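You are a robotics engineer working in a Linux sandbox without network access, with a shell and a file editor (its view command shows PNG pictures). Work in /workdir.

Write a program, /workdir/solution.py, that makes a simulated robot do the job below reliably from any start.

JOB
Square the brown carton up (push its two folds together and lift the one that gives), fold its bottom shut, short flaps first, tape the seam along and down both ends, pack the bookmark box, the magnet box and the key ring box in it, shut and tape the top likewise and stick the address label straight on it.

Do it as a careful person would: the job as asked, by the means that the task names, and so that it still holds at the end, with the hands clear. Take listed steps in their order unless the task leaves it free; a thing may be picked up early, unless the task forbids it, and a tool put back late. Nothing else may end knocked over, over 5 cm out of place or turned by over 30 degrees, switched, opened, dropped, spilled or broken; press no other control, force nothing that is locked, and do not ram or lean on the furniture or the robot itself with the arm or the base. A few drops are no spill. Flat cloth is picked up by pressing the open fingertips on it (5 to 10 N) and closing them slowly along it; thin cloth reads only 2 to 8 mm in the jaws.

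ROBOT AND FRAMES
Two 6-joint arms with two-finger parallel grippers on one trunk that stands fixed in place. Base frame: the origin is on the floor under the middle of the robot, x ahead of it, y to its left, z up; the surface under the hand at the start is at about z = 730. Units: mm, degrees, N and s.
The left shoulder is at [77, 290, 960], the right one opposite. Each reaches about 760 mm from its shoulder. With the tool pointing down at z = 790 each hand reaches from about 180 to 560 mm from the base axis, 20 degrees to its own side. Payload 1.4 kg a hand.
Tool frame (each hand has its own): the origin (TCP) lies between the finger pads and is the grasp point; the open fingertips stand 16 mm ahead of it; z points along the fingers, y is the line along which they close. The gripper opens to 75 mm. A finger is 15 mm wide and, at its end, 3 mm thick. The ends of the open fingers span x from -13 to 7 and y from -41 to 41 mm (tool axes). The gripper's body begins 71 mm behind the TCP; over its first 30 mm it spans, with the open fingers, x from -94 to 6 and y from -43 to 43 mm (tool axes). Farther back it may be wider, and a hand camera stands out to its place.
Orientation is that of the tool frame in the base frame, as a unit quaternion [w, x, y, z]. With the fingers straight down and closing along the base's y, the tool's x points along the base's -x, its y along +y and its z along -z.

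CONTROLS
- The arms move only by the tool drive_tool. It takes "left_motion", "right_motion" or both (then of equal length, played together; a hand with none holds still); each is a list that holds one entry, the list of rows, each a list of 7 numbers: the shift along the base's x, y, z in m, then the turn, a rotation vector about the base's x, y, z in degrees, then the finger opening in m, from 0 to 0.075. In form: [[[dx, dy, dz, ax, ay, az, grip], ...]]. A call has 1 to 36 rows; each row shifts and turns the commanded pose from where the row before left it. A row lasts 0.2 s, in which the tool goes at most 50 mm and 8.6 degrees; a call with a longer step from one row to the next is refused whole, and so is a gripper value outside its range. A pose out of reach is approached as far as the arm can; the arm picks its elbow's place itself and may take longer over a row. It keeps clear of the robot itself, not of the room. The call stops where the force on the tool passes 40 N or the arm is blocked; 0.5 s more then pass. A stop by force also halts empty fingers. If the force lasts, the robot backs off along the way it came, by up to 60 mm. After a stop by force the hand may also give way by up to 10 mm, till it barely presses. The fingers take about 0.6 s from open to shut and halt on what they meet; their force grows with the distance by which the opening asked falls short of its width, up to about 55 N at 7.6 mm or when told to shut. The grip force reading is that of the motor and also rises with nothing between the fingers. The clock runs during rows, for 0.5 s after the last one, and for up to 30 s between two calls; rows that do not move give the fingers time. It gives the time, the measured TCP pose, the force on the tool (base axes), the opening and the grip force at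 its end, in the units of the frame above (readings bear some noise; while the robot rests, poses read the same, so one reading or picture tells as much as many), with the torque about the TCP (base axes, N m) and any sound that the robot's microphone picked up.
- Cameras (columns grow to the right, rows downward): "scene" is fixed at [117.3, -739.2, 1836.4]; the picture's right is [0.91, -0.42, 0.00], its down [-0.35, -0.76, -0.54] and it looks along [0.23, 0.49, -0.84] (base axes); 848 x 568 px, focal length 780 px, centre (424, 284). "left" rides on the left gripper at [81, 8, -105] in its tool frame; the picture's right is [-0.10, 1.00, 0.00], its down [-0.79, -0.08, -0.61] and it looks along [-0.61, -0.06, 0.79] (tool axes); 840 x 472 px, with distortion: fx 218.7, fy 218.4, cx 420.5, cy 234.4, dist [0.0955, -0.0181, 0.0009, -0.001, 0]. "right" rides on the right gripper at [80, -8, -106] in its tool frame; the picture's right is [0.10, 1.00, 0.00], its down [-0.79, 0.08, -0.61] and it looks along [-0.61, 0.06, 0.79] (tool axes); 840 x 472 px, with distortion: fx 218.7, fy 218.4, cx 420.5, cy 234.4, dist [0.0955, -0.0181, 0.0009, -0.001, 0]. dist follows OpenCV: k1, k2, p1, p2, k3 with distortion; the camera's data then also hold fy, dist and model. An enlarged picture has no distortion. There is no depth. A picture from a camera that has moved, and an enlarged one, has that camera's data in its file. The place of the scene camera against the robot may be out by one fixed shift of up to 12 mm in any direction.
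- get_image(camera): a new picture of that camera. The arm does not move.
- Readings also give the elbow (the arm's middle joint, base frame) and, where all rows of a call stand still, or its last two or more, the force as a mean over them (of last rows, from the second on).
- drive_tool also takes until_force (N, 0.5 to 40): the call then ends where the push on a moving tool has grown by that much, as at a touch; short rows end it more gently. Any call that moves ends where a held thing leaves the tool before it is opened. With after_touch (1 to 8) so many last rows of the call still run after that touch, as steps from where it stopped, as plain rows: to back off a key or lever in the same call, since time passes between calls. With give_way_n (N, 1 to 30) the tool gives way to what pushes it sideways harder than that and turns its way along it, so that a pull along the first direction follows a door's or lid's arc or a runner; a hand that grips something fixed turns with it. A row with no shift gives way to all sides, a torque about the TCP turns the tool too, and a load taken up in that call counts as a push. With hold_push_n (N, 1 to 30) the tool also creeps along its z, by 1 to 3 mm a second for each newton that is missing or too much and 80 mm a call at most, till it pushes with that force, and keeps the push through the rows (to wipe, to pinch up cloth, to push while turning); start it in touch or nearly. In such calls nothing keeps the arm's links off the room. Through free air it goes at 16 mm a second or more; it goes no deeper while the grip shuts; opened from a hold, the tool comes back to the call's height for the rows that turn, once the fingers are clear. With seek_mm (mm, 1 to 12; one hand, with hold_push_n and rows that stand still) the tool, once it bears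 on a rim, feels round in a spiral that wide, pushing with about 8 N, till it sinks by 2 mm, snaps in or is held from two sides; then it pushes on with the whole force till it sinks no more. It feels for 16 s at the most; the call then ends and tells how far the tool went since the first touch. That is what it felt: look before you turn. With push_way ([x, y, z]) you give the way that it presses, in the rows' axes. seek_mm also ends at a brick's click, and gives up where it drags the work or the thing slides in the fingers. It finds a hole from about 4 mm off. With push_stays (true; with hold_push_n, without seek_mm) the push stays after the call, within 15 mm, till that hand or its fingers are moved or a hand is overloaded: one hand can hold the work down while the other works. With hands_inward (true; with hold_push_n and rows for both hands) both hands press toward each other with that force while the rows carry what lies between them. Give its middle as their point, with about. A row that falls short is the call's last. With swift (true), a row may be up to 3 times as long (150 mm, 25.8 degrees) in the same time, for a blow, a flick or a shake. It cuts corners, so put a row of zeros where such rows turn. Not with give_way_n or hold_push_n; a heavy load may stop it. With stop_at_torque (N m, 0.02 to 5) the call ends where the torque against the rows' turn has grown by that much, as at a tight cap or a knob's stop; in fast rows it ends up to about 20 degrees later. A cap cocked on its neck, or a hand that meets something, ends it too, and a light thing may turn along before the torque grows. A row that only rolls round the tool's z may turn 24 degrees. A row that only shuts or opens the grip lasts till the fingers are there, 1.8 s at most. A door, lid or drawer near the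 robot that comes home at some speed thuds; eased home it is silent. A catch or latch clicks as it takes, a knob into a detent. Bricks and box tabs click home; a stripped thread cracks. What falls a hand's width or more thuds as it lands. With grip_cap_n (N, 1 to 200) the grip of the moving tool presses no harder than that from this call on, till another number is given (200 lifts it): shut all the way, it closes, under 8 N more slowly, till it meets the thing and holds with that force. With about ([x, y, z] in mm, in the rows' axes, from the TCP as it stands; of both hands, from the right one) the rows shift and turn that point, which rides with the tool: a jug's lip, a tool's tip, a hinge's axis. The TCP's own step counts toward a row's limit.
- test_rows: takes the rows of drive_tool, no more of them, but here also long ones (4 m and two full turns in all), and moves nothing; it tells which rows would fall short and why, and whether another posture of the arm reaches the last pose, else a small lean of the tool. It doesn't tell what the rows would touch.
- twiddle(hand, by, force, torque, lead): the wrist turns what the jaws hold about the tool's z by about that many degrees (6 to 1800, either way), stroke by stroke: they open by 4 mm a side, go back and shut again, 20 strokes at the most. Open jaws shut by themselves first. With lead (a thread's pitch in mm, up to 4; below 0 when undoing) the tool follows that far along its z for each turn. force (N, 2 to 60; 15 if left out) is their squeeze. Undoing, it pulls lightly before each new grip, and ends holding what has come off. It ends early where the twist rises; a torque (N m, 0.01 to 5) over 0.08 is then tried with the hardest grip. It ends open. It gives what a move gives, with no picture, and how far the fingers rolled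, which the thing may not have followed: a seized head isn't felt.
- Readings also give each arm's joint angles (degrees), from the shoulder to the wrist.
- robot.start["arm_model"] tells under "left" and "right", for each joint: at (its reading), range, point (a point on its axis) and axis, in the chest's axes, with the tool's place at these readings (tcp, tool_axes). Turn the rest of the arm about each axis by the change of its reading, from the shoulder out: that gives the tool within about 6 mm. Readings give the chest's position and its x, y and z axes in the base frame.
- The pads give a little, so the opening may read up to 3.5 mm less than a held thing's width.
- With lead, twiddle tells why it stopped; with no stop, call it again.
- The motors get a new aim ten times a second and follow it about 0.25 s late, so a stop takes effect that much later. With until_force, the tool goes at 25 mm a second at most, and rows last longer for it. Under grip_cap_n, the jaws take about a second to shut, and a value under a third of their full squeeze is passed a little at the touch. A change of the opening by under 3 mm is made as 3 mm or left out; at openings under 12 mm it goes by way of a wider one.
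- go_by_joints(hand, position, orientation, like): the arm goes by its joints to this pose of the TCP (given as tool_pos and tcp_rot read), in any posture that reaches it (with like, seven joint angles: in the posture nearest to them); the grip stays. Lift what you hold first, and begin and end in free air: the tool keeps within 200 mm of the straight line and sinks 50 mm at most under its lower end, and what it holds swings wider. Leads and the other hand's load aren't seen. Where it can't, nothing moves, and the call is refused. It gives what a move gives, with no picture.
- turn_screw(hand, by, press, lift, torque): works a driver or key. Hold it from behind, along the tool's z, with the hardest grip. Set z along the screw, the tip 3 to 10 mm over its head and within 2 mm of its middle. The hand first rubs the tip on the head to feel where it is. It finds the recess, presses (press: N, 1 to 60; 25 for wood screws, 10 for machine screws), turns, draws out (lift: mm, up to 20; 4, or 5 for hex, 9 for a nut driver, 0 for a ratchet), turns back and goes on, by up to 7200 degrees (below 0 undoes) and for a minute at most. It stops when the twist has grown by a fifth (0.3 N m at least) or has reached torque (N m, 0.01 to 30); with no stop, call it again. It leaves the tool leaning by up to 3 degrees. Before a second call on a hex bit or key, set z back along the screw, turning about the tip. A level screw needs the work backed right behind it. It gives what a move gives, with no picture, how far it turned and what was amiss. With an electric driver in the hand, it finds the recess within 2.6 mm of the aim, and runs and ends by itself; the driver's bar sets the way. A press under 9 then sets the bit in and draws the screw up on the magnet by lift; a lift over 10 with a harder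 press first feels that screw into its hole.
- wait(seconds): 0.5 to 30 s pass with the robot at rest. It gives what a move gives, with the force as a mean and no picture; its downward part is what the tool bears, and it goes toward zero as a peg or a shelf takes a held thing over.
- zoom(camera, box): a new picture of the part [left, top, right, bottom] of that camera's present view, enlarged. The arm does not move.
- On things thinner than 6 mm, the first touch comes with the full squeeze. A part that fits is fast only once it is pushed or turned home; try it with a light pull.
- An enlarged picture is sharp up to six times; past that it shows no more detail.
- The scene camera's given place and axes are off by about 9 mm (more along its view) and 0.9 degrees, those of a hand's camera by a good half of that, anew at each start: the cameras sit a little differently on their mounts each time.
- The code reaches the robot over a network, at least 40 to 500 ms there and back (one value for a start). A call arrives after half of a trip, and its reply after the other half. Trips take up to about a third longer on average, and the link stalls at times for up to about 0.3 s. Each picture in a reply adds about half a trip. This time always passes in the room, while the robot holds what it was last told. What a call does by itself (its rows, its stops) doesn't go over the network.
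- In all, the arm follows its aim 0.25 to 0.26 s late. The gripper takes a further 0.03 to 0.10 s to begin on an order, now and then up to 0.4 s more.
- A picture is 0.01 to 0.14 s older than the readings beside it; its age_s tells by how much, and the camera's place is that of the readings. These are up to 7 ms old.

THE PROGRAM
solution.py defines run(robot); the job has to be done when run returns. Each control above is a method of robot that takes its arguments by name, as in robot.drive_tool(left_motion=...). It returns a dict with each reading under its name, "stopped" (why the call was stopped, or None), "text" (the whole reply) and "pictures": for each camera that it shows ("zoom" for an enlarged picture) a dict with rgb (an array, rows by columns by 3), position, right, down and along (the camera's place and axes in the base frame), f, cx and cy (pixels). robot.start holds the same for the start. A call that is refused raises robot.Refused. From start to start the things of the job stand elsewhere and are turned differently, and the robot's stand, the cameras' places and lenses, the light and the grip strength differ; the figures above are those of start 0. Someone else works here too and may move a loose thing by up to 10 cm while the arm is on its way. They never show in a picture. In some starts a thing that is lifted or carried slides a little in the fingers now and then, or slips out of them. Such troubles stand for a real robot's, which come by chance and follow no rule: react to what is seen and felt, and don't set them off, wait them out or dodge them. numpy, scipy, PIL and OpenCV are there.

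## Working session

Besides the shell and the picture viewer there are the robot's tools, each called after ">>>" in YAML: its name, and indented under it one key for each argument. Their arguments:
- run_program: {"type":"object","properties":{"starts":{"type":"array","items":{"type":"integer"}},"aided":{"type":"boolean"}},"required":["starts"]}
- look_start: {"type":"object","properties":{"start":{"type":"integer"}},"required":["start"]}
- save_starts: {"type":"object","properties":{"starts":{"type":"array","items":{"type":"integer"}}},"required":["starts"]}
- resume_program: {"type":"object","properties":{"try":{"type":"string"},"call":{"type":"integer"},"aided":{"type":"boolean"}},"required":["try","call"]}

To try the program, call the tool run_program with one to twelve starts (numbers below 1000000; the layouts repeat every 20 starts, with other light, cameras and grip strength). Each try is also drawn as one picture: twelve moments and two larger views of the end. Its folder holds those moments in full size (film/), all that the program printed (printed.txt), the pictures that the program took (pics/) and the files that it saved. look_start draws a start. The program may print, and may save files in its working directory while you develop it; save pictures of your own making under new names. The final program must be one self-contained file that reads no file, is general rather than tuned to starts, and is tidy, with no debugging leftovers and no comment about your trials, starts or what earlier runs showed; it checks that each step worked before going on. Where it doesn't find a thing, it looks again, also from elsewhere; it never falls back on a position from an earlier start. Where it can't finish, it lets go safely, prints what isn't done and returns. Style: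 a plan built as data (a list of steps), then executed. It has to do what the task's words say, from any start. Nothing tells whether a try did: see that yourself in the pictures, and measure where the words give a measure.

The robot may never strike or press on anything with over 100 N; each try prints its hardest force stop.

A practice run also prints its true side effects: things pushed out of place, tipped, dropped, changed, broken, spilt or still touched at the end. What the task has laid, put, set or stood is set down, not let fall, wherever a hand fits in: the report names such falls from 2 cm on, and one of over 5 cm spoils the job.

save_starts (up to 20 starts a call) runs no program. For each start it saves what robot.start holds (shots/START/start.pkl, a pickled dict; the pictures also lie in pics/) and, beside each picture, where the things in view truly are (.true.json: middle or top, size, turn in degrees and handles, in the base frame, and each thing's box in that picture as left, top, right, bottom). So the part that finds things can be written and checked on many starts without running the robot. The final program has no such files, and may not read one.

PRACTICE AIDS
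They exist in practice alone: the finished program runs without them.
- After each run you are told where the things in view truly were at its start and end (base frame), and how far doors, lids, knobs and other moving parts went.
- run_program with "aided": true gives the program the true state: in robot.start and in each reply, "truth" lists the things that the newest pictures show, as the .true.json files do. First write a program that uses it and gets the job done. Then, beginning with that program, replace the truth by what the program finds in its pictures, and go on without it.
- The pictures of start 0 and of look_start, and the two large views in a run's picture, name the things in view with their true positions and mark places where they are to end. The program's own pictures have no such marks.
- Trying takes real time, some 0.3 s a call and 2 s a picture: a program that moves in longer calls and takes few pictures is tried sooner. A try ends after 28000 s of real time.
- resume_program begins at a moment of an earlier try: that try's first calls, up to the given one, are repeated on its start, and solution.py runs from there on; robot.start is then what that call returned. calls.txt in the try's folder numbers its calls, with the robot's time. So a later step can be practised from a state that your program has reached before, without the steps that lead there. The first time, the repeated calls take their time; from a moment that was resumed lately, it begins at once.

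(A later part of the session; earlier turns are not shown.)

View /workdir/w/a.png

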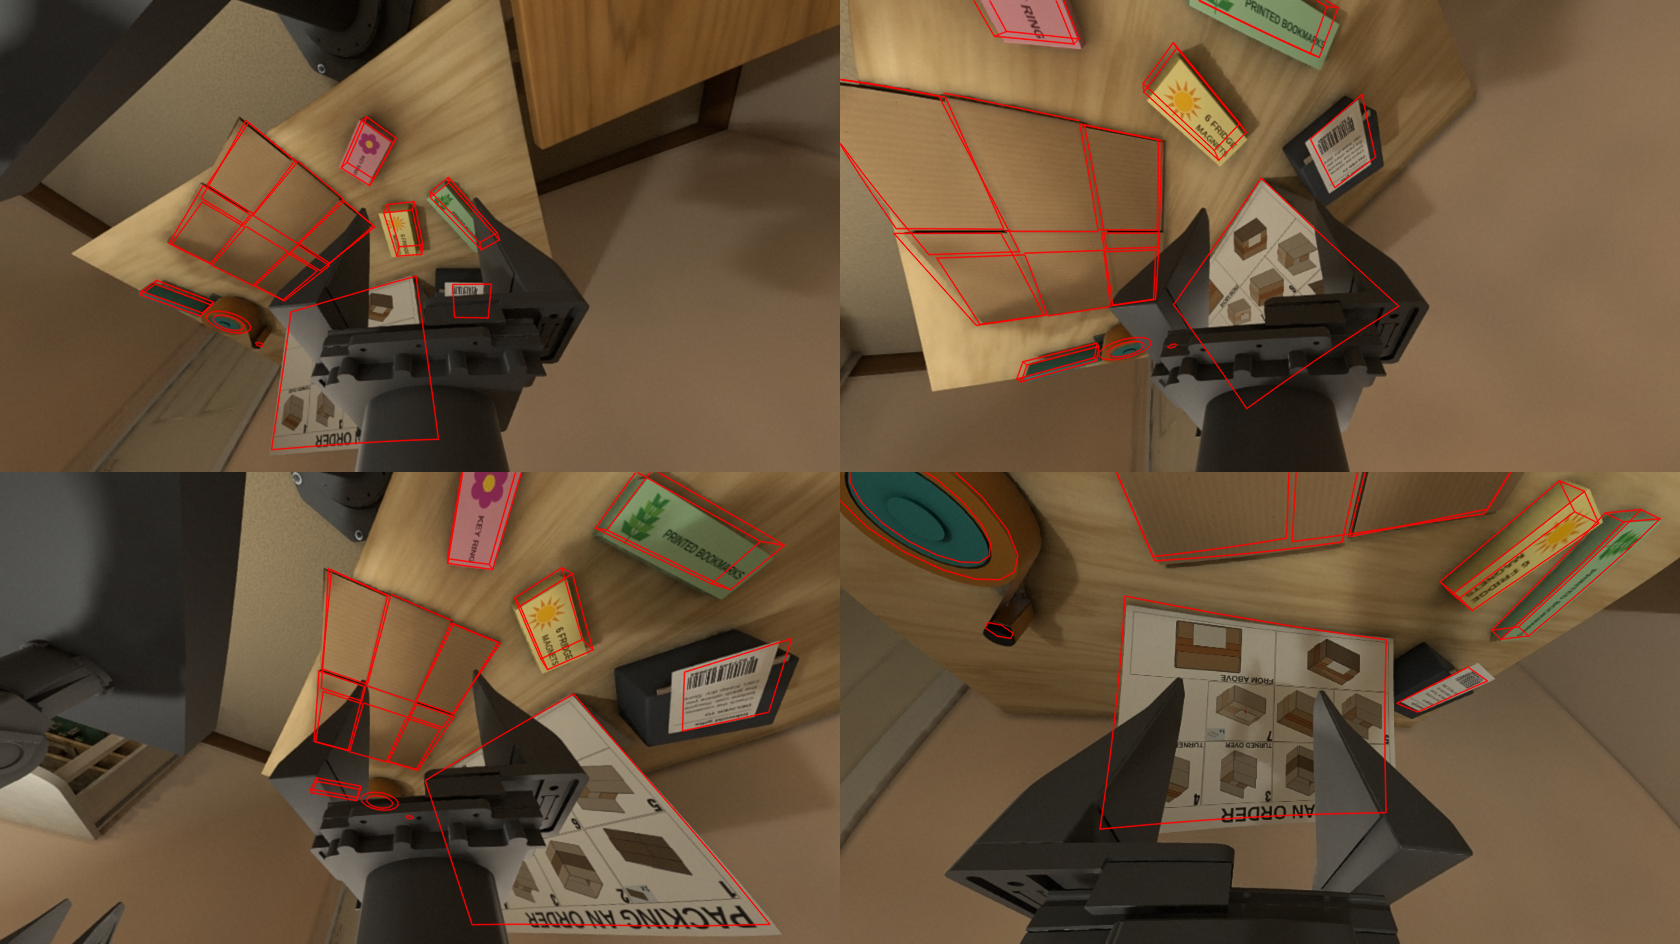

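```bash
cd /workdir/dev && python3 - <<'E'
from ed import sub
import re
s=open('/workdir/fin/c_sight.py').read(); i=s.index('\n\ndef level(rig, table'); open('/workdir/fin/c_sight.py','w').write(s[:i])
sub('e','''views, ROBOT_BODY, ("x", "y", "yaw"))


def find_table(views, others):
    rough = locate(Table(vec(220, 250, TABLE_Z), np.eye(3)), views[::2], others, {"x": 130, "y": 110})
    return refine(rough.thing, views, others, ("x", "y", "z", "yaw", "roll", "pitch"))
''','''views, ROBOT_BODY, ("x", "y", "z", "yaw"))


def find_table(views, others):
    return locate(Table(vec(220, 250, TABLE_Z), np.eye(3)), views, others, {"x": 130, "y": 110}, ["yaw"])
''')
s=open('/workdir/fin/f_job.py').read(); i=s.index('def survey(job):')
s=s[:i]+'''def reframe(job, views, tilt, shift):
    """Tilts and shifts the frame in which the arms are reckoned. The things stay at their heights."""
    def anew(point):
        return TABLE_Z * UP + tilt @ (point - TABLE_Z * UP) + shift

    for hand, arm in job.rig.arms.items():
        arm.model = replace(arm.model, shift=anew(SHOULDER[hand] + arm.model.shift) - SHOULDER[hand], tilt=tilt @ arm.model.tilt)
        arm.aim = arm.here()
    for name, thing in job.things.items():
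        job.things[name] = thing.placed(anew(thing.centre), thing.yaw)
    for view in views:
        view.place(job.rig)


def level(job, views, names):
    """Levels the frame on the named things, which all stand on the table."""
    rows, rises = [], []
    for name in names:
        thing = job.things[name]
        seen = refine(thing, views, job.screens(name), ("x", "y", "z", "yaw")).thing
        job.things[name] = thing.placed(seen.centre, seen.yaw)
        rows.append(vec(*np.radians([seen.centre[1], -seen.centre[0]]), 1) * LEVEL_SPREAD)
        rises.append(seen.centre[2] - thing.centre[2])
    rows, weights = np.array(rows), np.ones(len(rows))
    for _ in range(10):
        values = np.linalg.solve(rows.T * weights @ rows + np.eye(3), rows.T * weights @ rises)
        weights = 1 / (1 + ((rises - rows @ values) / 2) ** 2)
    roll, pitch, rise = values * LEVEL_SPREAD
    reframe(job, views, spin((-roll, -pitch, 0)), -rise * UP)


def survey(job):
    """Calibrates the arms on the table and the leaflet, and finds all things of the job."""
    rig, views, overview = job.rig, [], []
    job.park(*HANDS)
    for hand in HANDS:
        for joints in CALIBRATION_JOINTS[hand]:
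            rig.travel({hand: Aim(*forward(hand, vec(*joints)), 75.0)})
            views.append(View(rig, hand))
        overview += look_round(job, SURVEYS[0], hand)
    views += overview
    leaflet, match, _ = find_leaflet(views[::2], calibrate(rig, views))
    if match < GOOD_MATCH:
        raise Trouble("the leaflet can't be made out")
    job.things["leaflet"] = leaflet
    reframe(job, views, np.eye(3), (TABLE_Z - leaflet.centre[2]) * 0.8 * UP)
    job.things["leaflet"], job.tints = replace(leaflet, centre=at_height(leaflet.centre, TABLE_Z)), table_tints(views)
    names = missing = [FEEDER, *BOXES, GUN, CARTON]
    for sights in (*SURVEYS[1:], None):
        missing = [name for name in missing if not job.accept(name, job.search(name, overview))]
        if missing and sights is None:
            raise Trouble(f"the {' and the '.join(missing)} can't be found")
        if missing:
            overview += [view for hand in HANDS for view in look_round(job, sights, hand)]
    level(job, views, ["leaflet", *names])
    plate = locate(Plate(vec(0, 0, 0), np.eye(3)), views, [], {"x": 21}, ["z"])
    reframe(job, views, np.eye(3), vec(-plate.thing.centre[0] * (plate.match > GOOD_MATCH), 0, 0))
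    table = find_table(views, job.screens("table"))
    if table.match < GOOD_MATCH:
        raise Trouble("the table's edges can't be made out")
    job.things["table"] = table.thing
    del job.things["unknown"]
'''
s=s.replace('''    job.things["leaflet"] = leaflet
    reframe''','''    reframe''').replace('''

def look_round(''','''LEVEL_SPREAD = vec(0.5, 0.5, 6)  # of the frame's roll, pitch and height


def look_round(''')
open('/workdir/fin/f_job.py','w').write(s)
E
cat >> sv.py <<'E'
def resurvey(r):
    job,V,face=calibrated(r); it=iter(V)
    mod.calibrate=lambda rig,views:face; mod.View=lambda rig,hand:next(it); Job.park=Rig.travel=lambda *a,**k:None; Job.view_from=lambda *a:next(it); Job.accept=lambda s,n,f,*a:(M.append(f.match),mod._accept(s,n,f,*a))[1]
    M=[]; ft=mod.find_table
    def find_table(*a): f=ft(*a); M.append(f.match); return f
    mod.find_table=find_table
    try: survey(job)
    except BaseException as e: print('FAIL',repr(e))
    finally: mod.calibrate,mod.View,mod.find_table=calibrate,View,ft
    out=[]
    for k in ('leaflet',FEEDER,*BOXES,GUN,CARTON):
        f=refine(job.things[k],V,job.screens(k),('x','y','z','yaw')); out.append(f'{f.thing.centre[2]-job.things[k].centre[2]:.1f}'+mod.truth_error(k,job.things[k],V[-1].truth).split(']')[0][3:].replace(' ','').rsplit(',',1)[0])
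    t=job.things['table']; print(r,np.round(M,2).tolist(),*out,t.centre.round()[:2],round(t.yaw,1),flush=True)
if __name__=='__main__':
    for r in sys.argv[1:]: resurvey(r)
E
export OMP_NUM_THREADS=1 OPENBLAS_NUM_THREADS=1; (python3 sv.py $(ls ../runs | grep ^090) > /tmp/o1 2>&1 &  python3 sv.py $(ls ../runs | grep ^091) > /tmp/o2 2>&1; wait); cat /tmp/o1 /tmp/o2
```

```text
090_start0 [0.83, 0.89, 0.77, 0.78, 0.81, 0.82, 0.76] 1.1[-100,2 0.1[-3,2 -0.1[-2,2 -0.5[-2,3 -0.7[-2,1 -1.2[-5,2 -0.5[0,1 [249. 311.] 0.0
090_start10 [0.94, 0.92, 0.94, 0.96, 0.78, 0.89, 0.93] -0.3[-101,-2 0.4[-1,-2 0.4[-1,-1 -1.3[-2,-2 -0.3[-1,-1 -0.5[-6,-2 -0.2[-2,-1 [200. 308.] -0.2
090_start11 [1.0, 0.97, 0.94, 0.94, 0.83, 0.93, 0.95] 0.4 -0.0[-3,-3 0.4[-2,-3 -0.7[-2,-3 -0.0[-2,-2 -0.7[-6,-4 -0.5[-2,-3 [298. 257.] -0.1
090_start13 [0.91, 0.94, 0.95, 0.94, 0.8, 0.91, 0.88] 0.4[-100,2 0.0[0,-5 0.0[0,-3 -0.8[0,-3 0.3[-1,-2 -0.2[-8,-1 0.8[-3,-1 [252. 257.] -0.4
090_start14 [1.0, 0.89, 0.95, 0.96, 0.8, 0.87, 0.96] 0.1[-102,1 -0.2[-2,1 -0.4[-1,2 -0.6[-3,1 -0.2[-2,1 -1.1[-6,0 1.4[-4,3 [248. 211.] -0.1
090_start16 [1.0, 0.98, 0.96, 0.95, 0.78, 0.88, 0.93] 1.2[-100,14 0.3[-2,-1 -0.5[-3,-1 -1.0[-2,0 -0.4[-1,-1 -0.9[-4,0 0.1[-2,2 [198. 209.] -0.0
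090_start8 [1.0, 0.98, 0.9, 0.98, 0.8, 0.89, 0.84] 0.3[-102,-2 -0.3[-3,-5 0.4[-4,-5 -0.6[-3,-4 -0.1[-3,-3 -0.5[-9,-5 -0.1[-5,-3 [247. 355.] -0.2
090_start9 [0.93, 0.97, 0.86, 0.87, 0.74, 0.91, 0.88] 0.4[-101,-8 -0.0[-3,1 -0.3[-2,2 -0.4[-3,2 0.4[-4,2 -0.1[-7,3 -0.9[-4,3 [148. 213.] -0.4
091_start1 [0.98, 0.95, 0.9, 0.97, 0.74, 0.92, 0.95] 1.4[-101,0 -0.1[-1,-1 -0.2[-1,0 -1.0[-2,-1 -0.0[-2,-1 -1.1[-5,-2 0.9[-2,-1 [ 98. 259.] -0.1
091_start15 [0.9, 0.83, 0.88, 0.78, 0.75, 0.83, 0.92] 0.4 -0.0[-6,-4 -0.1[-3,-3 -0.8[-5,-3 -0.2[-4,-2 -1.1[-11,-4 -0.9[-7,1 [297. 207.] -0.2
091_start17 [0.86, 0.8, 0.79, 0.83, 0.73, 0.78, 0.75] 0.7 -0.2[0,2 -0.7[-1,2 -0.3[0,0 0.4[-1,1 -0.7[-3,0 0.7[0,3 [250. 261.] -0.1
091_start18 [0.99, 0.91, 0.93, 0.93, 0.83, 0.88, 0.97] 0.3[-101,7 -0.2[-3,1 -0.0[-2,1 -0.9[-3,0 -0.3[-3,1 -1.4[-6,1 1.4[-3,5 [148. 211.] -0.1
091_start19 [1.0, 0.96, 0.94, 0.94, 0.76, 0.91, 0.9] 0.2 0.1[-5,-1 -0.3[-3,1 -0.6[-4,0 -0.6[-2,0 -1.5[-6,3 0.8[-2,1 [297. 310.] 0.0
091_start3 [1.0, 0.96, 0.83, 0.9, 0.76, 0.89, 0.95] 0.5[-101,-13 0.3[-1,-3 -0.8[-1,-2 -0.5[-1,-2 0.4[-2,-2 -0.5[-5,-3 -1.2[-2,-1 [150. 258.] -0.3
091_start4 [1.0, 0.71, 0.95, 0.9, 0.75, 0.88, 0.94] -0.4[-100,-4 -0.0[-2,2 0.2[-3,1 -0.3[-3,1 0.1[-2,0 -1.5[-3,1 0.2[-2,4 [147. 211.] -0.1
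091_start5 [0.98, 0.97, 0.83, 0.99, 0.78, 0.86, 0.94] 0.4[-97,18 -0.3[-1,3 0.3[-1,2 -1.9[-1,1 0.1[-3,2 -1.5[1,2 0.7[2,7 [148. 211.] 0.1
```

```bash
cd /workdir/dev && python3 - <<'E'
from ed import sub
sub('f','''    reframe(job, views, np.eye(3), (TABLE_Z - leaflet.centre[2]) * 0.8 * UP)
    job.things["leaflet"], job.tints = replace(leaflet, centre=at_height(leaflet.centre, TABLE_Z)), table_tints(views)
''','''    job.things["leaflet"], job.tints = replace(leaflet, centre=at_height(leaflet.centre, TABLE_Z)), table_tints(views)
    level(job, views, ["leaflet"])
''')
sub('e','Table(vec(220, 250, TABLE_Z), np.eye(3)), views, others, {"x": 130, "y": 110}','Table(vec(200, 270, TABLE_Z), np.eye(3)), views, others, {"x": 160, "y": 140}')
E
export OMP_NUM_THREADS=1 OPENBLAS_NUM_THREADS=1; (python3 sv.py $(ls ../runs | grep ^090) > /tmp/o1 2>&1 &  python3 sv.py $(ls ../runs | grep ^091) > /tmp/o2 2>&1; wait); cat /tmp/o1 /tmp/o2 | sed -E 's/\] .* \[/] [/'; ./T 091_start5 3 1 60 | cut -c1-190
```

```text
090_start0 [0.81, 0.89, 0.74, 0.83, 0.76, 0.78, 0.77] [249. 311.] -0.0
090_start10 [0.94, 0.93, 0.94, 0.96, 0.79, 0.89, 0.92] [200. 308.] -0.2
090_start11 [1.0, 0.97, 0.93, 0.95, 0.78, 0.9, 0.96] [298. 257.] -0.1
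090_start13 [0.91, 0.94, 0.96, 0.94, 0.81, 0.91, 0.89] [252. 257.] -0.4
090_start14 [1.0, 0.89, 0.95, 0.97, 0.77, 0.89, 0.96] [248. 211.] -0.1
090_start16 [1.0, 0.98, 0.97, 0.96, 0.78, 0.88, 0.93] [198. 209.] -0.1
090_start8 [1.0, 0.98, 0.9, 0.98, 0.82, 0.88, 0.84] [247. 355.] -0.2
090_start9 [0.93, 0.95, 0.86, 0.87, 0.74, 0.9, 0.88] [148. 213.] -0.4
091_start1 [0.98, 0.96, 0.92, 1.0, 0.75, 0.92, 0.96] [ 98. 259.] -0.1
091_start15 [0.9, 0.91, 0.88, 0.85, 0.76, 0.83, 0.94] [297. 207.] -0.2
091_start17 [0.86, 0.8, 0.83, 0.83, 0.74, 0.75, 0.75] [250. 261.] -0.1
091_start18 [0.99, 0.96, 0.91, 0.95, 0.81, 0.9, 0.97] [148. 211.] -0.1
091_start19 [1.0, 0.96, 0.93, 0.93, 0.78, 0.91, 0.9] [297. 310.] 0.0
091_start3 [1.0, 0.96, 0.85, 0.97, 0.74, 0.87, 0.95] [149. 258.] -0.3
091_start4 [1.0, 0.78, 0.96, 0.92, 0.74, 0.89, 0.93] [147. 211.] -0.0
091_start5 [0.95, 0.96, 0.83, 0.99, 0.75, 0.82, 0.94] [148. 211.] 0.1
== 3 square the carton up
  see carton p35 m0.71/2848 [325,-345,738] y-7 err[2,3,2]~2 sh3 fl[0,0,0,0] 
#121 drag/m L[340,-231,770] F[2,0,0] g0 R[312,-460,767] F[0,0,0] g0 
#123 drag/f L[339,-231,743] F[-1,2,2] g0  >>  9: the force on the tool changed by as much as was asked
#124 drag/f R[311,-459,745] F[1,0,0] g0  >>  8: the force on the tool changed by as much as was asked
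#125 drag/m L[374,-130,739] F[-1,-3,9] g0 d[-7,29,-15] R[368,-358,744] F[-2,-4,8] g0 d[4,13,-4] c[368,-258,736] w2 b:0,0,0,0
#126 drag/m L[377,-117,739] F[-2,-4,6] g0 d[-6,31,-13] R[375,-347,745] F[-1,-4,12] g0 d[7,14,-3] c[372,-248,736] w2 b:0,0,0,0
#127 drag/m L[379,-108,739] F[-2,-3,6] g0 d[-7,26,-12] R[377,-342,744] F[-4,-3,12] g0 d[8,11,-3] c[374,-243,736] w2 b:0,0,0,0
#128 drag/m L[380,-114,785] F[1,0,0] g0 R[380,-345,786] F[0,0,-1] g0 
  see carton p37 m0.64/2752 [382,-240,738] y-1 err[8,3,2]~2 sh3 fl[0,0,0,0] REJECTED
  see carton p38 m0.71/1536 [377,-242,738] y-0 err[3,1,2]~2 sh3 fl[0,0,0,0] REJECTED
  see carton p38 m0.86/1488 [374,-236,742] y-1 err[0,7,7]~4 sh6 fl[0,0,0,0] 
  see carton p40 m0.61/2752 [374,-236,742] y-1 err[0,7,7]~4 sh6 fl[0,0,0,0] REJECTED
  see carton p41 m0.92/1424 [375,-235,742] y-0 err[1,8,7]~4 sh6 fl[0,0,0,0] 
#147 drag/m L[332,-120,765] F[0,2,1] g0 R[371,-352,767] F[-1,0,1] g0 
#150 drag/f L[332,-120,741] F[0,1,2] g0  >>  10: the force on the tool changed by as much as was asked
#151 drag/f R[377,-349,745] F[1,0,1] g0 c[374,-243,736] w2 b:0,0,0,0 t:0,0,0,-1 >>  8: the force on the tool changed by as much as was asked
#152 drag/m L[340,-120,739] F[-2,4,8] g0 d[6,-3,-4] R[373,-354,744] F[2,2,12] g0 d[-13,-6,-3] c[375,-245,736] w2 b:0,0,0,0
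#153 drag/m L[350,-124,739] F[-3,4,10] g0 d[5,-6,-4] R[364,-359,745] F[1,3,9] g0 d[-13,-9,-3] c[376,-251,736] w2 b:0,0,0,0
#154 drag/m L[350,-130,739] F[0,0,13] g0 d[6,-5,-5] R[363,-360,744] F[2,4,11] g0 d[-14,-12,-2] c[376,-252,736] w2 b:0,0,0,0
#155 drag/m L[352,-130,785] F[-1,2,0] g0 R[364,-362,786] F[0,0,-2] g0 
  see carton p43 m0.64/2912 [378,-248,738] y-8 err[2,4,2]~2 sh3 fl[0,0,0,0] REJECTED
  see carton p44 m0.58/1712 [387,-246,738] y-6 err[11,5,2]~4 sh3 fl[0,0,0,0] REJECTED
  see carton p44 m0.78/1600 [378,-246,743] y-8 err[2,7,9]~4 sh7 fl[0,0,0,0] 
#162 approach/t L[252,-159,786] F[-1,4,0] g0  >> left hand out of reach, approached as far as the arm can: row 28 (row 28: the arm would meet the robo
PRINT Trying to square the carton up: left hand out of reach, approached as far as the arm can: row 28 (row 28: the arm would meet the robot's body.
#163 free_hands:3066 
#164 back_off/m L[247,-157,833] F[0,1,0] g25 
#165 back_off/m R[325,-453,873] F[0,1,-1] g26 
  see carton p45 m0.77/1584 [377,-244,743] y-8 err[1,8,8]~4 sh7 fl[0,0,0,0] 
#172 approach/t L[251,-155,783] F[0,-3,0] g0  >> left hand out of reach, approached as far as the arm can: row 28 (row 28: the arm would meet the robo
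PRINT Trying to square the carton up: left hand out of reach, approached as far as the arm can: row 28 (row 28: the arm would meet the robot's body.
#173 free_hands:3066 
#174 back_off/m L[244,-156,834] F[0,3,1] g25 
#175 back_off/m R[324,-452,876] F[1,-1,-1] g26 
  see carton p46 m0.75/1600 [377,-245,743] y-8 err[1,7,8]~4 sh7 fl[0,0,0,0] REJECTED
  see carton p47 m0.80/3152 [377,-245,742] y-8 err[1,7,8]~4 sh6 fl[0,0,0,0] 
#183 approach/t L[252,-154,786] F[0,1,0] g0  >> left hand out of reach, approached as far as the arm can: row 28 (row 28: the arm would meet the robot
PRINT Trying to square the carton up: left hand out of reach, approached as far as the arm can: row 28 (row 28: the arm would meet the robot's body.
#184 free_hands:3066 
#185 back_off/m L[244,-154,855] F[0,-2,0] g25 
#186 back_off/m R[325,-453,873] F[0,0,0] g26 
  see carton p48 m0.76/1600 [378,-246,743] y-8 err[2,6,9]~4 sh7 fl[0,0,0,0] 
#192 approach/t L[252,-159,787] F[0,-2,0] g0  >> left hand out of reach, approached as far as the arm can: row 28 (row 28: the arm would meet the robo
  see carton p50 m0.74/2592 [377,-248,738] y-8 err[1,4,3]~2 sh4 fl[0,0,0,0] 
#195 prise/m L[243,-164,745] F[0,0,1] g0 R[329,-424,753] F[-1,0,1] g26 
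#198 prise/f L[245,-163,732] F[0,1,3] g0  >>  6: the force on the tool changed by as much as was asked
#199 prise/m L[268,-167,734] F[-2,0,2] g0 c[382,-254,736] w2 b:0,0,0,0
#200 prise/f R[326,-422,743] F[0,-1,0] g26  >>  4: the force on the tool changed by as much as was asked
#201 prise/m L[267,-166,731] F[-2,-1,18] g0 d[-6,0,-15] R[325,-422,744] F[-1,0,0] g26 
#202 prise/m R[324,-416,742] F[0,-12,9] g26 d[2,12,2] 
#203 prise/m R[334,-396,822] F[0,-8,-2] g27 d[-7,17,14] c[378,-230,812] w2 b:0,-2,1,3
#204 prise/m R[330,-406,808] F[0,0,-1] g26 c[384,-238,789] w2 b:-1,-2,1,3 t:0,0,0,-1 >>  5: the held thing left the tool
#205 brace/m L[264,-165,729] F[0,0,19] g0 d[-5,-1,-12] c[384,-238,789] w2 b:-1,-2,2,3
#206 prise/m R[321,-409,773] F[0,-1,0] g26 c[386,-246,755] w2 b:-1,-2,2,2
#207 prise/m R[319,-450,807] F[0,1,1] g26 c[387,-244,736] w2 b:-1,0,1,0
#208 prise/m L[243,-163,778] F[-1,2,0] g0 
  see carton p52 m0.80/2816 [388,-241,738] y-9 err[1,3,2]~2 sh3 fl[0,0,0,0] 
  see carton p54 m0.80/2816 [388,-241,738] y-9 err[1,3,2]~2 sh3 fl[0,0,0,0] 
#217 drag/m L[406,-127,767] F[2,-2,0] g0 R[371,-354,769] F[1,-1,1] g0 
```

```bash
cd /workdir/dev && cat > top.py <<'E'
"""top views of states"""
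from off import *
print=builtins.print
S=0.5
def px(p): return tuple(np.round([(400-p[1])*S,(820-p[0])*S]).astype(int).tolist())
def top(things,title='',extra=(),bulks=()):
    im=np.full((int(760*S),int(1200*S),3),255,'u1')
    for x in range(100,820,100): cv2.line(im,px((x,400)),px((x,-800)),(235,235,235)); cv2.putText(im,str(x),px((x,400)),0,.3,(0,0,0))
    for y in range(-700,400,100): cv2.line(im,px((820,y)),px((60,y)),(235,235,235)); cv2.putText(im,str(y),px((70,y)),0,.3,(0,0,0))
    cv2.line(im,px((161,420)),px((161,-420)),(0,0,0))
    for k,t in list(things.items())+[('x',e) for e in extra]:
        col={'table':(120,120,120),CARTON:(170,90,0),FEEDER:(0,0,0),GUN:(0,150,150),'leaflet':(0,0,255),'x':(255,0,0)}.get(k,(0,160,0))
        for a,b in t.edges(): cv2.line(im,px(t.at(*a)),px(t.at(*b)),col,1,cv2.LINE_AA)
        if k in (FEEDER,'table'):
            b=t.blocks()[k=='table']; P=[b.centre+b.rotation@(b.half*(i,j,1)) for i,j in((1,1),(1,-1),(-1,-1),(-1,1))]; cv2.polylines(im,[np.array([px(p) for p in P])],True,col)
    for B in bulks:
        for b in B: cv2.circle(im,px(b),max(1,int(b[3]*S)),(200,0,200))
    cv2.putText(im,title,(30,14),0,.5,(0,0,0)); im[-1]=im[:,-1]=0; return im
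if __name__=='__main__':
    from dry3 import surveyed
    save(tile([top((surveyed(int(a)) if a.isdigit() else obj(*a.split(':')) if ':' in a else undump(open(f'/tmp/off/{a}.pkl','rb').read())).things,a) for a in sys.argv[1:]],3))
E
python3 top.py 1 3 4 5 6 9 18 10 16
```

```text
(no output)
```

View /workdir/w/a.png

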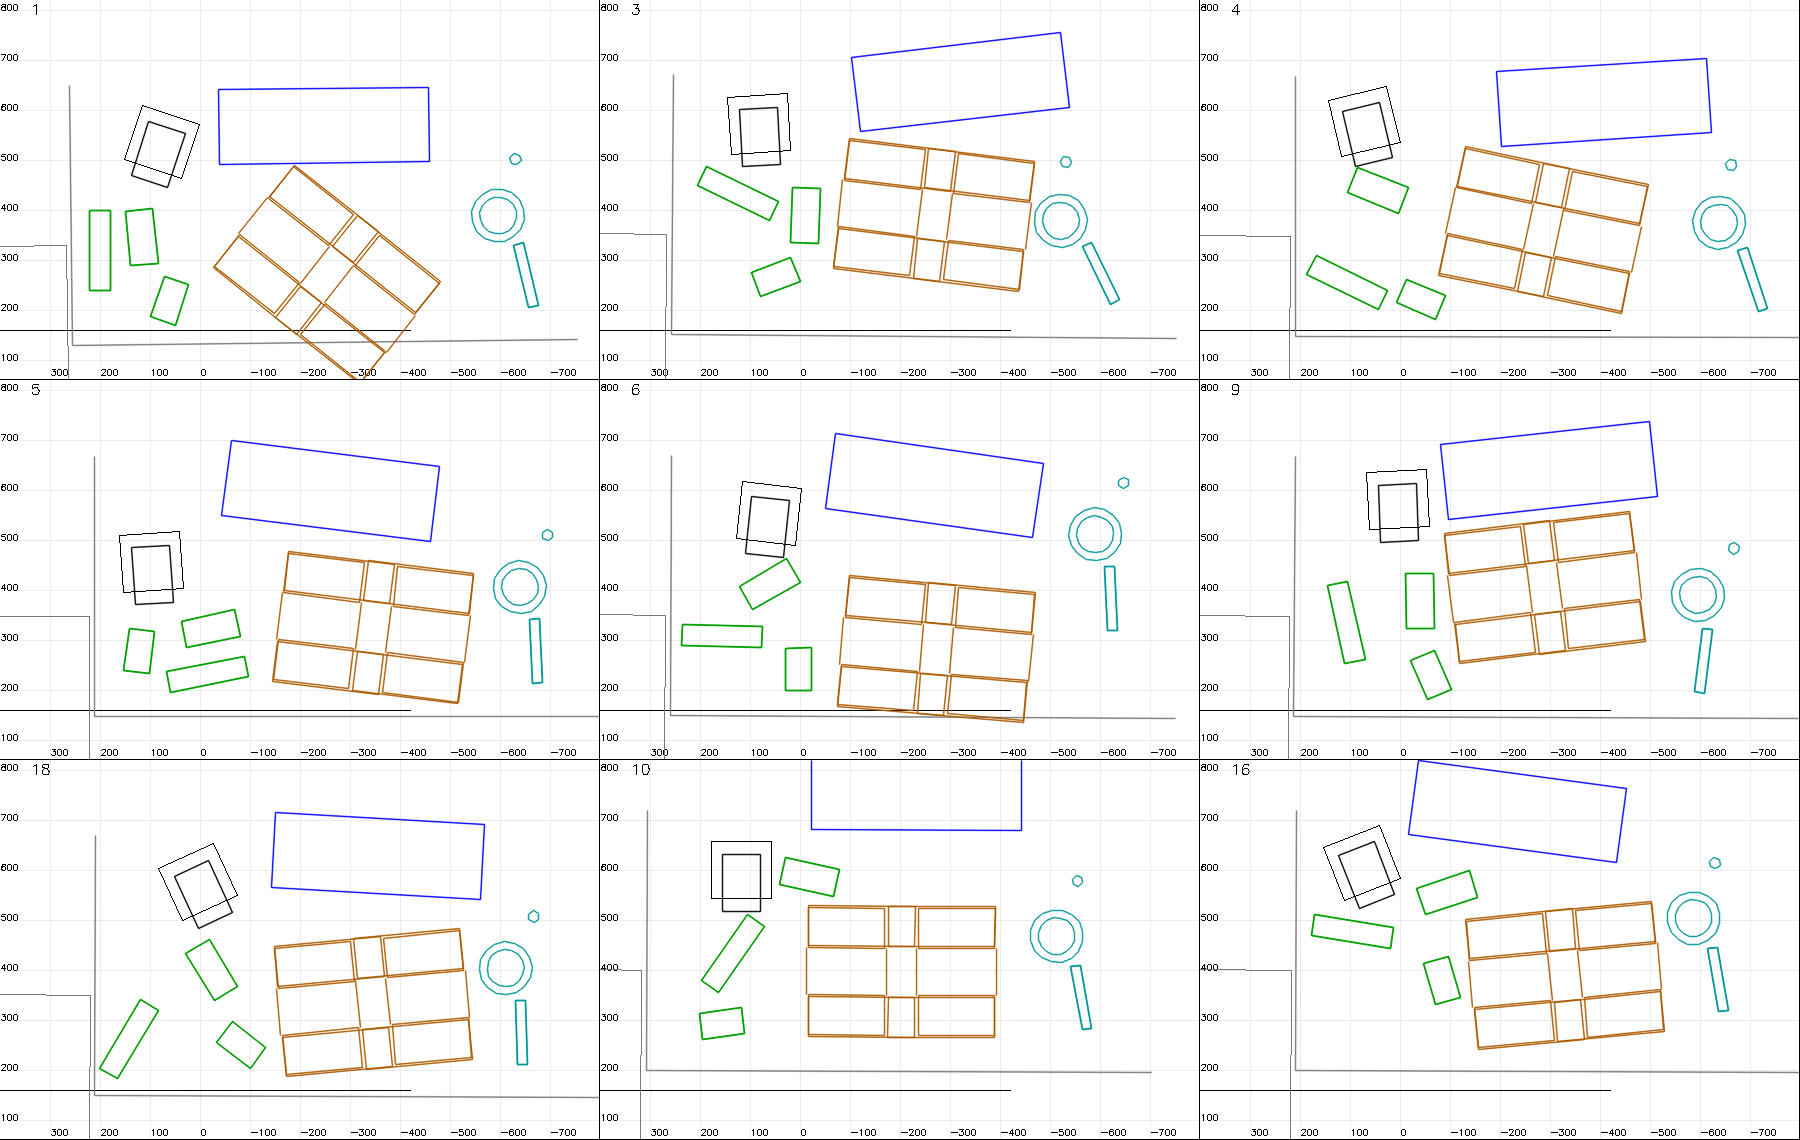

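```bash
cd /workdir/dev && cat > pr.py <<'E'
import re,glob,sys,os
for f in sorted(g for a in sys.argv[1:] for g in glob.glob(f'/workdir/runs/{a}*/log.txt')):
    c=w=None; out=[]; cur=None
    for l in open(f):
        m=re.search(r' c\[(-?\d+),(-?\d+),(\d+)\] w(-?\d+)',l); c0=c
        if m: c=list(map(int,m.groups()[:3])); w=int(m.group(4))
        if ' prise:' in l:
            if '/f L' in l: cur=dict(L=re.search(r'L\[(\d+,-?\d+,\d+)',l).group(1),c=c,w=w,seq=[],n=0); out.append(cur)
            elif cur:
                cur['n']+=1
                if cur['n']==1: cur['push']=c[0]-cur['c'][0]; cur['in']=re.search(r'L\[(\d+,-?\d+,\d+)',l).group(1)
                if m and cur['n']>1: cur['seq'].append(f'{w}/{c[2]-736}')
        elif l.startswith('#') and 'brace' not in l: cur=None
        if l.startswith('== 3 '): res=l.split()[2]
    for o in out: print(f.split('/')[3],o['L'],'->',o['in'],'push',o['push'],'w',o['w'],*o['seq'])
E
python3 pr.py 088 089 090 091; ./T 091_start18 3 1 60 | cut -c1-170 | tail -32 | head -22
```

```text
088_start12 319,-104,734 -> 320,-104,736 push 0 w 2 2/0 2/1 2/1 2/82 2/1
088_start12 333,-103,733 -> 332,-103,736 push 0 w 2 2/1 2/87 2/1
088_start12 352,-102,732 -> 352,-105,735 push 0 w 2 2/1 2/0
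088_start12 374,-65,732 -> 374,-64,733 push 0 w 2 2/0 2/1 2/0
088_start12 318,-86,733 -> 318,-87,736 push 0 w 2 2/0 2/1 2/0
088_start2 324,-115,731 -> 323,-115,732 push 0 w 2 2/1 2/86 2/1 2/1
088_start2 336,-109,731 -> 337,-112,734 push 0 w 2 2/1 2/1 2/1
088_start2 351,-90,730 -> 351,-90,732 push 0 w 2 2/1 2/1 34/44 14/18 10/11
088_start6 255,-163,730 -> 255,-165,737 push 0 w 2 2/0 2/80 2/18 2/0
088_start6 260,-159,730 -> 261,-158,733 push 0 w 2 2/0 2/0 2/0
088_start6 256,-164,730 -> 256,-163,733 push 0 w 2 2/0 2/6 2/0
088_start6 255,-163,730 -> 255,-164,733 push 0 w 2 2/0 2/0 2/2 2/0
088_start7 299,-113,730 -> 299,-112,733 push 0 w 2 2/0 3/2 33/46 14/18 10/11
089_start12 311,-104,731 -> 336,-104,732 push 8 w 2 2/1 33/44 14/17 9/11
089_start13 277,-117,732 -> 300,-114,734 push 5 w 2 35/44 14/17 10/11
089_start2 321,-117,732 -> 342,-122,733 push 2 w 2 2/1 36/44 13/16 10/11 10/11
089_start6 248,-133,731 -> 271,-134,734 push 5 w 2 2/0
089_start6 248,-144,733 -> 269,-144,734 push 4 w 2 2/1 32/42 13/16 9/10
089_start7 296,-116,731 -> 319,-114,733 push 3 w 2 2/0 3/2 34/50 14/16 10/11
090_start0 295,-117,731 -> 319,-113,733 push 6 w 2 33/42 13/16 9/11
090_start11 319,-106,732 -> 340,-107,734 push 5 w 2 2/1 33/44 13/15 9/11
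090_start13 276,-117,731 -> 298,-115,734 push 4 w 2 35/44 13/16 10/11
090_start14 289,-128,732 -> 312,-127,734 push 6 w 2 2/1 33/44 14/17 9/11
090_start16 278,-118,733 -> 302,-115,736 push 6 w 2 2/1 33/42 13/16 9/10
090_start8 290,-110,732 -> 314,-109,733 push 7 w 2 34/42 13/15 9/10
090_start9 252,-155,730 -> 277,-153,734 push 5 w 2 33/44 13/16 9/10
091_start15 320,-122,732 -> 343,-123,734 push 4 w 2 4/3 36/46 15/18 11/12
091_start17 304,-120,731 -> 326,-120,733 push 4 w 2 3/2 36/44 14/18 10/12
091_start18 245,-146,731 -> 269,-142,734 push 7 w 2 2/77 2/56 2/38 2/37
091_start19 395,-59,731 -> 421,-73,741 push 8 w 2 2/1 2/88 2/1 2/1
091_start19 412,-61,731 -> 435,-70,733 push 7 w 2 2/1 36/44 14/17 10/12
091_start3 263,-167,733 -> 285,-164,734 push 6 w 2 32/44 13/16 9/10
091_start4 261,-96,731 -> 282,-101,734 push 4 w 2 2/1 2/0
091_start4 284,-58,732 -> 305,-61,734 push 5 w 2 4/3 11/48 2/0 2/1
091_start4 270,-74,731 -> 292,-78,733 push 3 w 2 2/1 3/10 2/0
091_start4 273,-73,731 -> 295,-76,733 push 4 w 2 4/3 3/58 2/0
091_start4 271,-82,731 -> 295,-85,734 push 6 w 2 4/3 8/9 3/64 2/34 2/0
091_start4 273,-72,731 -> 296,-73,733 push 6 w 2 4/3 9/51 3/14 2/0
091_start4 270,-74,731 -> 293,-76,733 push 4 w 2 4/3 3/58 2/15 2/0
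091_start4 284,-57,732 -> 304,-62,734 push 4 w 2 4/3 32/43 14/17 9/10 9/10
091_start5 245,-163,732 -> 268,-167,734 push 6 w 2 2/76 2/53 2/19 2/0
#170 brace/m L[266,-139,727] F[-1,1,14] g0 d[-5,-3,-11] 
#171 prise/m R[389,-356,774] F[-1,1,0] g26 c[402,-173,774] w2 b:-1,0,0,0 t:0,?,0,0
#172 prise/m R[400,-397,803] F[0,0,0] g26 c[402,-173,773] w2 b:-1,0,0,0 t:0,?,0,0
#173 prise/m L[247,-146,777] F[0,1,0] g0 
  see carton p46 m0.46/2640 [404,-176,743] y8 err[3,-3,-27]~9 sh7 fl[0,0,0,0] REJECTED
  see carton p47 m0.48/1536 [412,-176,760] y12 err[12,-1,-4]~18 sh19 fl[0,0,0,0] REJECTED
  see carton p47 m0.52/1520 [491,-181,738] y5 err[87,2,-31]~20 sh4 fl[0,0,0,0] REJECTED
  see carton p48 m0.40/2992 [394,-182,752] y4 err[-9,-8,-15]~12 sh13 fl[0,0,0,0] REJECTED
  see carton p48 m0.50/2928 [492,-181,739] y4 err[87,2,-30]~19 sh4 fl[0,0,0,0] REJECTED
  see carton p49 m0.38/4448 [404,-173,749] y9 err[3,1,-19]~11 sh11 fl[0,0,0,0] REJECTED
  see carton p49 m0.47/4192 [398,-180,771] y8 err[-4,-4,10]~25 sh28 fl[0,0,0,0] REJECTED
  see carton p50 m0.38/5728 [405,-173,749] y9 err[4,1,-19]~11 sh11 fl[0,0,0,0] REJECTED
  see carton p50 m0.46/5424 [401,-180,770] y8 err[-1,-4,9]~24 sh27 fl[0,0,0,0] REJECTED
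PRINT Trying to square the carton up: the carton can't be found.
#188 free_hands:3066 
#189 back_off/m R[412,-201,991] F[-2,-1,0] g75 
  see carton p51 m0.54/1552 [406,-186,769] y12 err[6,-10,8]~24 sh27 fl[0,0,0,0] REJECTED
  see carton p52 m0.53/2848 [493,-181,738] y5 err[89,1,-31]~20 sh3 fl[0,0,0,0] REJECTED
  see carton p53 m0.48/4000 [408,-180,766] y10 err[7,-5,4]~22 sh24 fl[0,0,0,0] REJECTED
  see carton p54 m0.47/5568 [405,-180,768] y8 err[4,-4,6]~23 sh26 fl[0,0,0,0] REJECTED
PRINT Trying to square the carton up: the carton can't be found.
#199 free_hands:3066 
```

```bash
cd /workdir/dev && ./T 091_start4 3 | grep -v "see\|drag" | head -34 | cut -c1-130; echo; ./T 091_start3 3 | grep -v "see\|drag" | head -10 | cut -c1-130;  ./T 091_start18 3 | grep -v "see\|drag" | head -10 | cut -c1-130; ./T 091_start19 3 | grep -v "see\|drag" | head -10 | cut -c1-130
```

```text
== 3 square the carton up
#149 prise/m L[261,-95,746] F[0,0,1] g0 R[320,-364,753] F[-1,0,0] g26 
#152 prise/f L[261,-96,731] F[0,3,0] g0  >>  6: the force on the tool changed by as much as was asked
#153 prise/m L[282,-101,734] F[-2,3,4] g0 c[392,-194,736] w2 b:0,0,0,0
#154 prise/f R[321,-362,742] F[0,-2,2] g26  >>  4: the force on the tool changed by as much as was asked
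#155 prise/m L[281,-101,731] F[-2,1,20] g0 d[-7,0,-13] R[321,-361,742] F[0,-1,1] g26 
#156 prise/m R[321,-355,741] F[-2,-12,10] g26 d[4,11,2] c[392,-194,737] w2 b:0,0,0,0
#157 prise/m R[328,-316,834] F[0,0,0] g26 c[405,-161,736] w2 b:0,1,1,-1
#158 prise/m R[322,-344,773] F[-1,1,2] g26 
#159 prise/m R[316,-390,803] F[0,1,0] g26 
#160 prise/m L[260,-98,779] F[1,-2,-1] g0 
#170 prise/m L[282,-58,746] F[-1,0,0] g0 R[333,-327,752] F[-1,1,0] g26 
#172 prise/f L[284,-58,732] F[0,0,2] g0  >>  6: the force on the tool changed by as much as was asked
#173 prise/m L[305,-61,734] F[-4,3,7] g0 d[2,-4,-2] c[410,-162,736] w2 b:0,1,0,-1
#174 prise/f R[333,-327,742] F[1,-2,1] g26  >>  5: the force on the tool changed by as much as was asked
#175 prise/m L[303,-61,732] F[-2,1,18] g0 d[-12,1,-15] R[333,-327,744] F[0,-1,-1] g26 
#176 prise/m R[336,-318,742] F[0,-9,4] g26 d[2,7,3] c[410,-162,739] w4 b:0,1,0,-1
#177 prise/m R[339,-310,810] F[-5,-10,-13] g27 d[4,30,24] c[410,-154,784] w11 b:3,-7,-2,8
#178 prise/m R[335,-310,772] F[1,0,1] g26 c[415,-160,736] w2 b:0,0,0,0
#179 prise/m R[326,-352,803] F[1,0,-1] g26 
#180 prise/m L[283,-59,779] F[0,-2,0] g0 c[415,-160,737] w2 b:0,0,0,0
#203 prise/m L[271,-78,749] F[0,1,1] g0 R[334,-343,751] F[0,1,1] g26 
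#205 prise/f L[270,-74,731] F[1,-1,3] g0  >>  6: the force on the tool changed by as much as was asked
#206 prise/m L[292,-78,733] F[-4,0,11] g0 d[1,0,-5] c[403,-172,736] w2 b:0,0,0,0
#207 prise/f R[334,-342,742] F[1,-2,1] g26  >>  5: the force on the tool changed by as much as was asked
#208 prise/m L[290,-77,731] F[-4,-1,23] g0 d[-10,3,-17] R[335,-342,743] F[0,-1,-1] g26 
#209 prise/m R[335,-334,741] F[0,-10,10] g26 d[3,9,3] c[403,-172,737] w2 b:0,0,0,0
#210 prise/m R[343,-311,824] F[1,0,0] g26 c[410,-168,746] w3 b:0,0,0,1
#211 prise/m R[334,-325,773] F[-2,0,0] g26 c[412,-168,736] w2 b:0,0,0,0
#212 prise/m R[329,-370,803] F[0,0,0] g26 
#213 prise/m L[270,-70,774] F[0,0,0] g0 
#236 prise/m L[272,-75,748] F[0,2,1] g0 R[333,-342,752] F[-2,0,0] g26 
#238 prise/f L[273,-73,731] F[0,-1,3] g0  >>  6: the force on the tool changed by as much as was asked
#239 prise/m L[295,-76,733] F[-4,1,10] g0 d[1,0,-4] c[404,-173,736] w2 b:0,0,0,0

== 3 square the carton up
#148 prise/m L[265,-169,746] F[-1,2,0] g0 R[396,-407,752] F[0,0,1] g26 
#151 prise/f L[263,-167,733] F[-1,2,1] g0  >>  6: the force on the tool changed by as much as was asked
#152 prise/m L[285,-164,734] F[-2,1,2] g0 c[414,-226,736] w2 b:0,0,0,0
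#153 prise/f R[397,-407,742] F[1,-3,3] g26  >>  5: the force on the tool changed by as much as was asked
#154 prise/m L[283,-163,730] F[-2,-2,16] g0 d[-12,0,-20] R[397,-407,742] F[2,-2,-2] g26 
#155 prise/m R[397,-402,741] F[0,-12,9] g26 d[0,12,3] 
#156 prise/m R[398,-376,825] F[3,-5,-2] g26 c[414,-211,780] w32 b:0,-1,1,3
#157 prise/m R[394,-397,770] F[0,0,1] g26 c[416,-222,752] w13 b:0,0,0,1
#158 prise/m R[400,-437,803] F[0,1,0] g26 c[416,-222,746] w9 b:0,0,0,1
== 3 square the carton up
#160 prise/m L[242,-147,746] F[0,0,0] g0 R[400,-369,751] F[-1,1,1] g26 c[398,-188,736] w2 b:0,0,0,0 t:0,?,0,0
#163 prise/f L[245,-146,731] F[0,2,1] g0  >>  6: the force on the tool changed by as much as was asked
#164 prise/m L[269,-142,734] F[0,0,0] g0 c[405,-188,736] w2 b:0,0,0,0 t:0,?,0,0
#165 prise/f R[399,-372,740] F[-2,0,0] g26  >>  5: the force on the tool changed by as much as was asked
#166 prise/m L[268,-141,731] F[-2,-3,16] g0 d[-7,-2,-15] R[398,-373,742] F[0,0,-1] g26 
#167 prise/m R[395,-363,741] F[2,-7,4] g26 d[0,8,2] 
#168 prise/m R[399,-342,821] F[5,-6,0] g27 d[-11,17,12] c[392,-170,813] w2 b:0,-1,0,2 t:0,?,0,0
#169 prise/m R[400,-352,808] F[0,0,-1] g26 c[400,-174,792] w2 b:-1,-2,1,2 t:0,?,0,0 >>  5: the held thing left the tool
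#170 brace/m L[266,-139,727] F[-1,1,14] g0 d[-5,-3,-11] 
== 3 square the carton up
#110 prise/m L[392,-61,744] F[-1,0,2] g0 R[377,-331,750] F[0,0,1] g26 
#113 prise/f L[395,-59,731] F[-1,1,1] g0  >>  6: the force on the tool changed by as much as was asked
#114 prise/m L[421,-73,741] F[-3,2,7] g0 d[-3,3,-6] c[496,-192,736] w2 b:0,0,0,0
#115 prise/f R[376,-330,740] F[0,-2,1] g26  >>  6: the force on the tool changed by as much as was asked
#116 prise/m L[419,-71,737] F[-5,2,23] g0 d[-26,15,-25] R[376,-329,741] F[0,-1,0] g26 c[496,-192,737] w2 b:1,0,0,0
#117 prise/m R[379,-324,738] F[-5,-12,9] g26 d[6,9,3] 
#118 prise/m R[401,-315,814] F[-1,-8,-8] g29 d[-5,25,19] c[499,-168,824] w2 b:6,0,-6,0
#119 prise/m R[381,-317,771] F[0,1,1] g26 c[520,-186,737] w2 b:0,0,0,0
#120 prise/m R[361,-357,801] F[0,0,-2] g26 
```

```bash
cd /workdir/dev && python3 - <<'E'
from off import *
V=shots('091_start18',[47,48,49,46]); save(tile([v.rgb for v in V],2))
E
```

```text
(no output)
```

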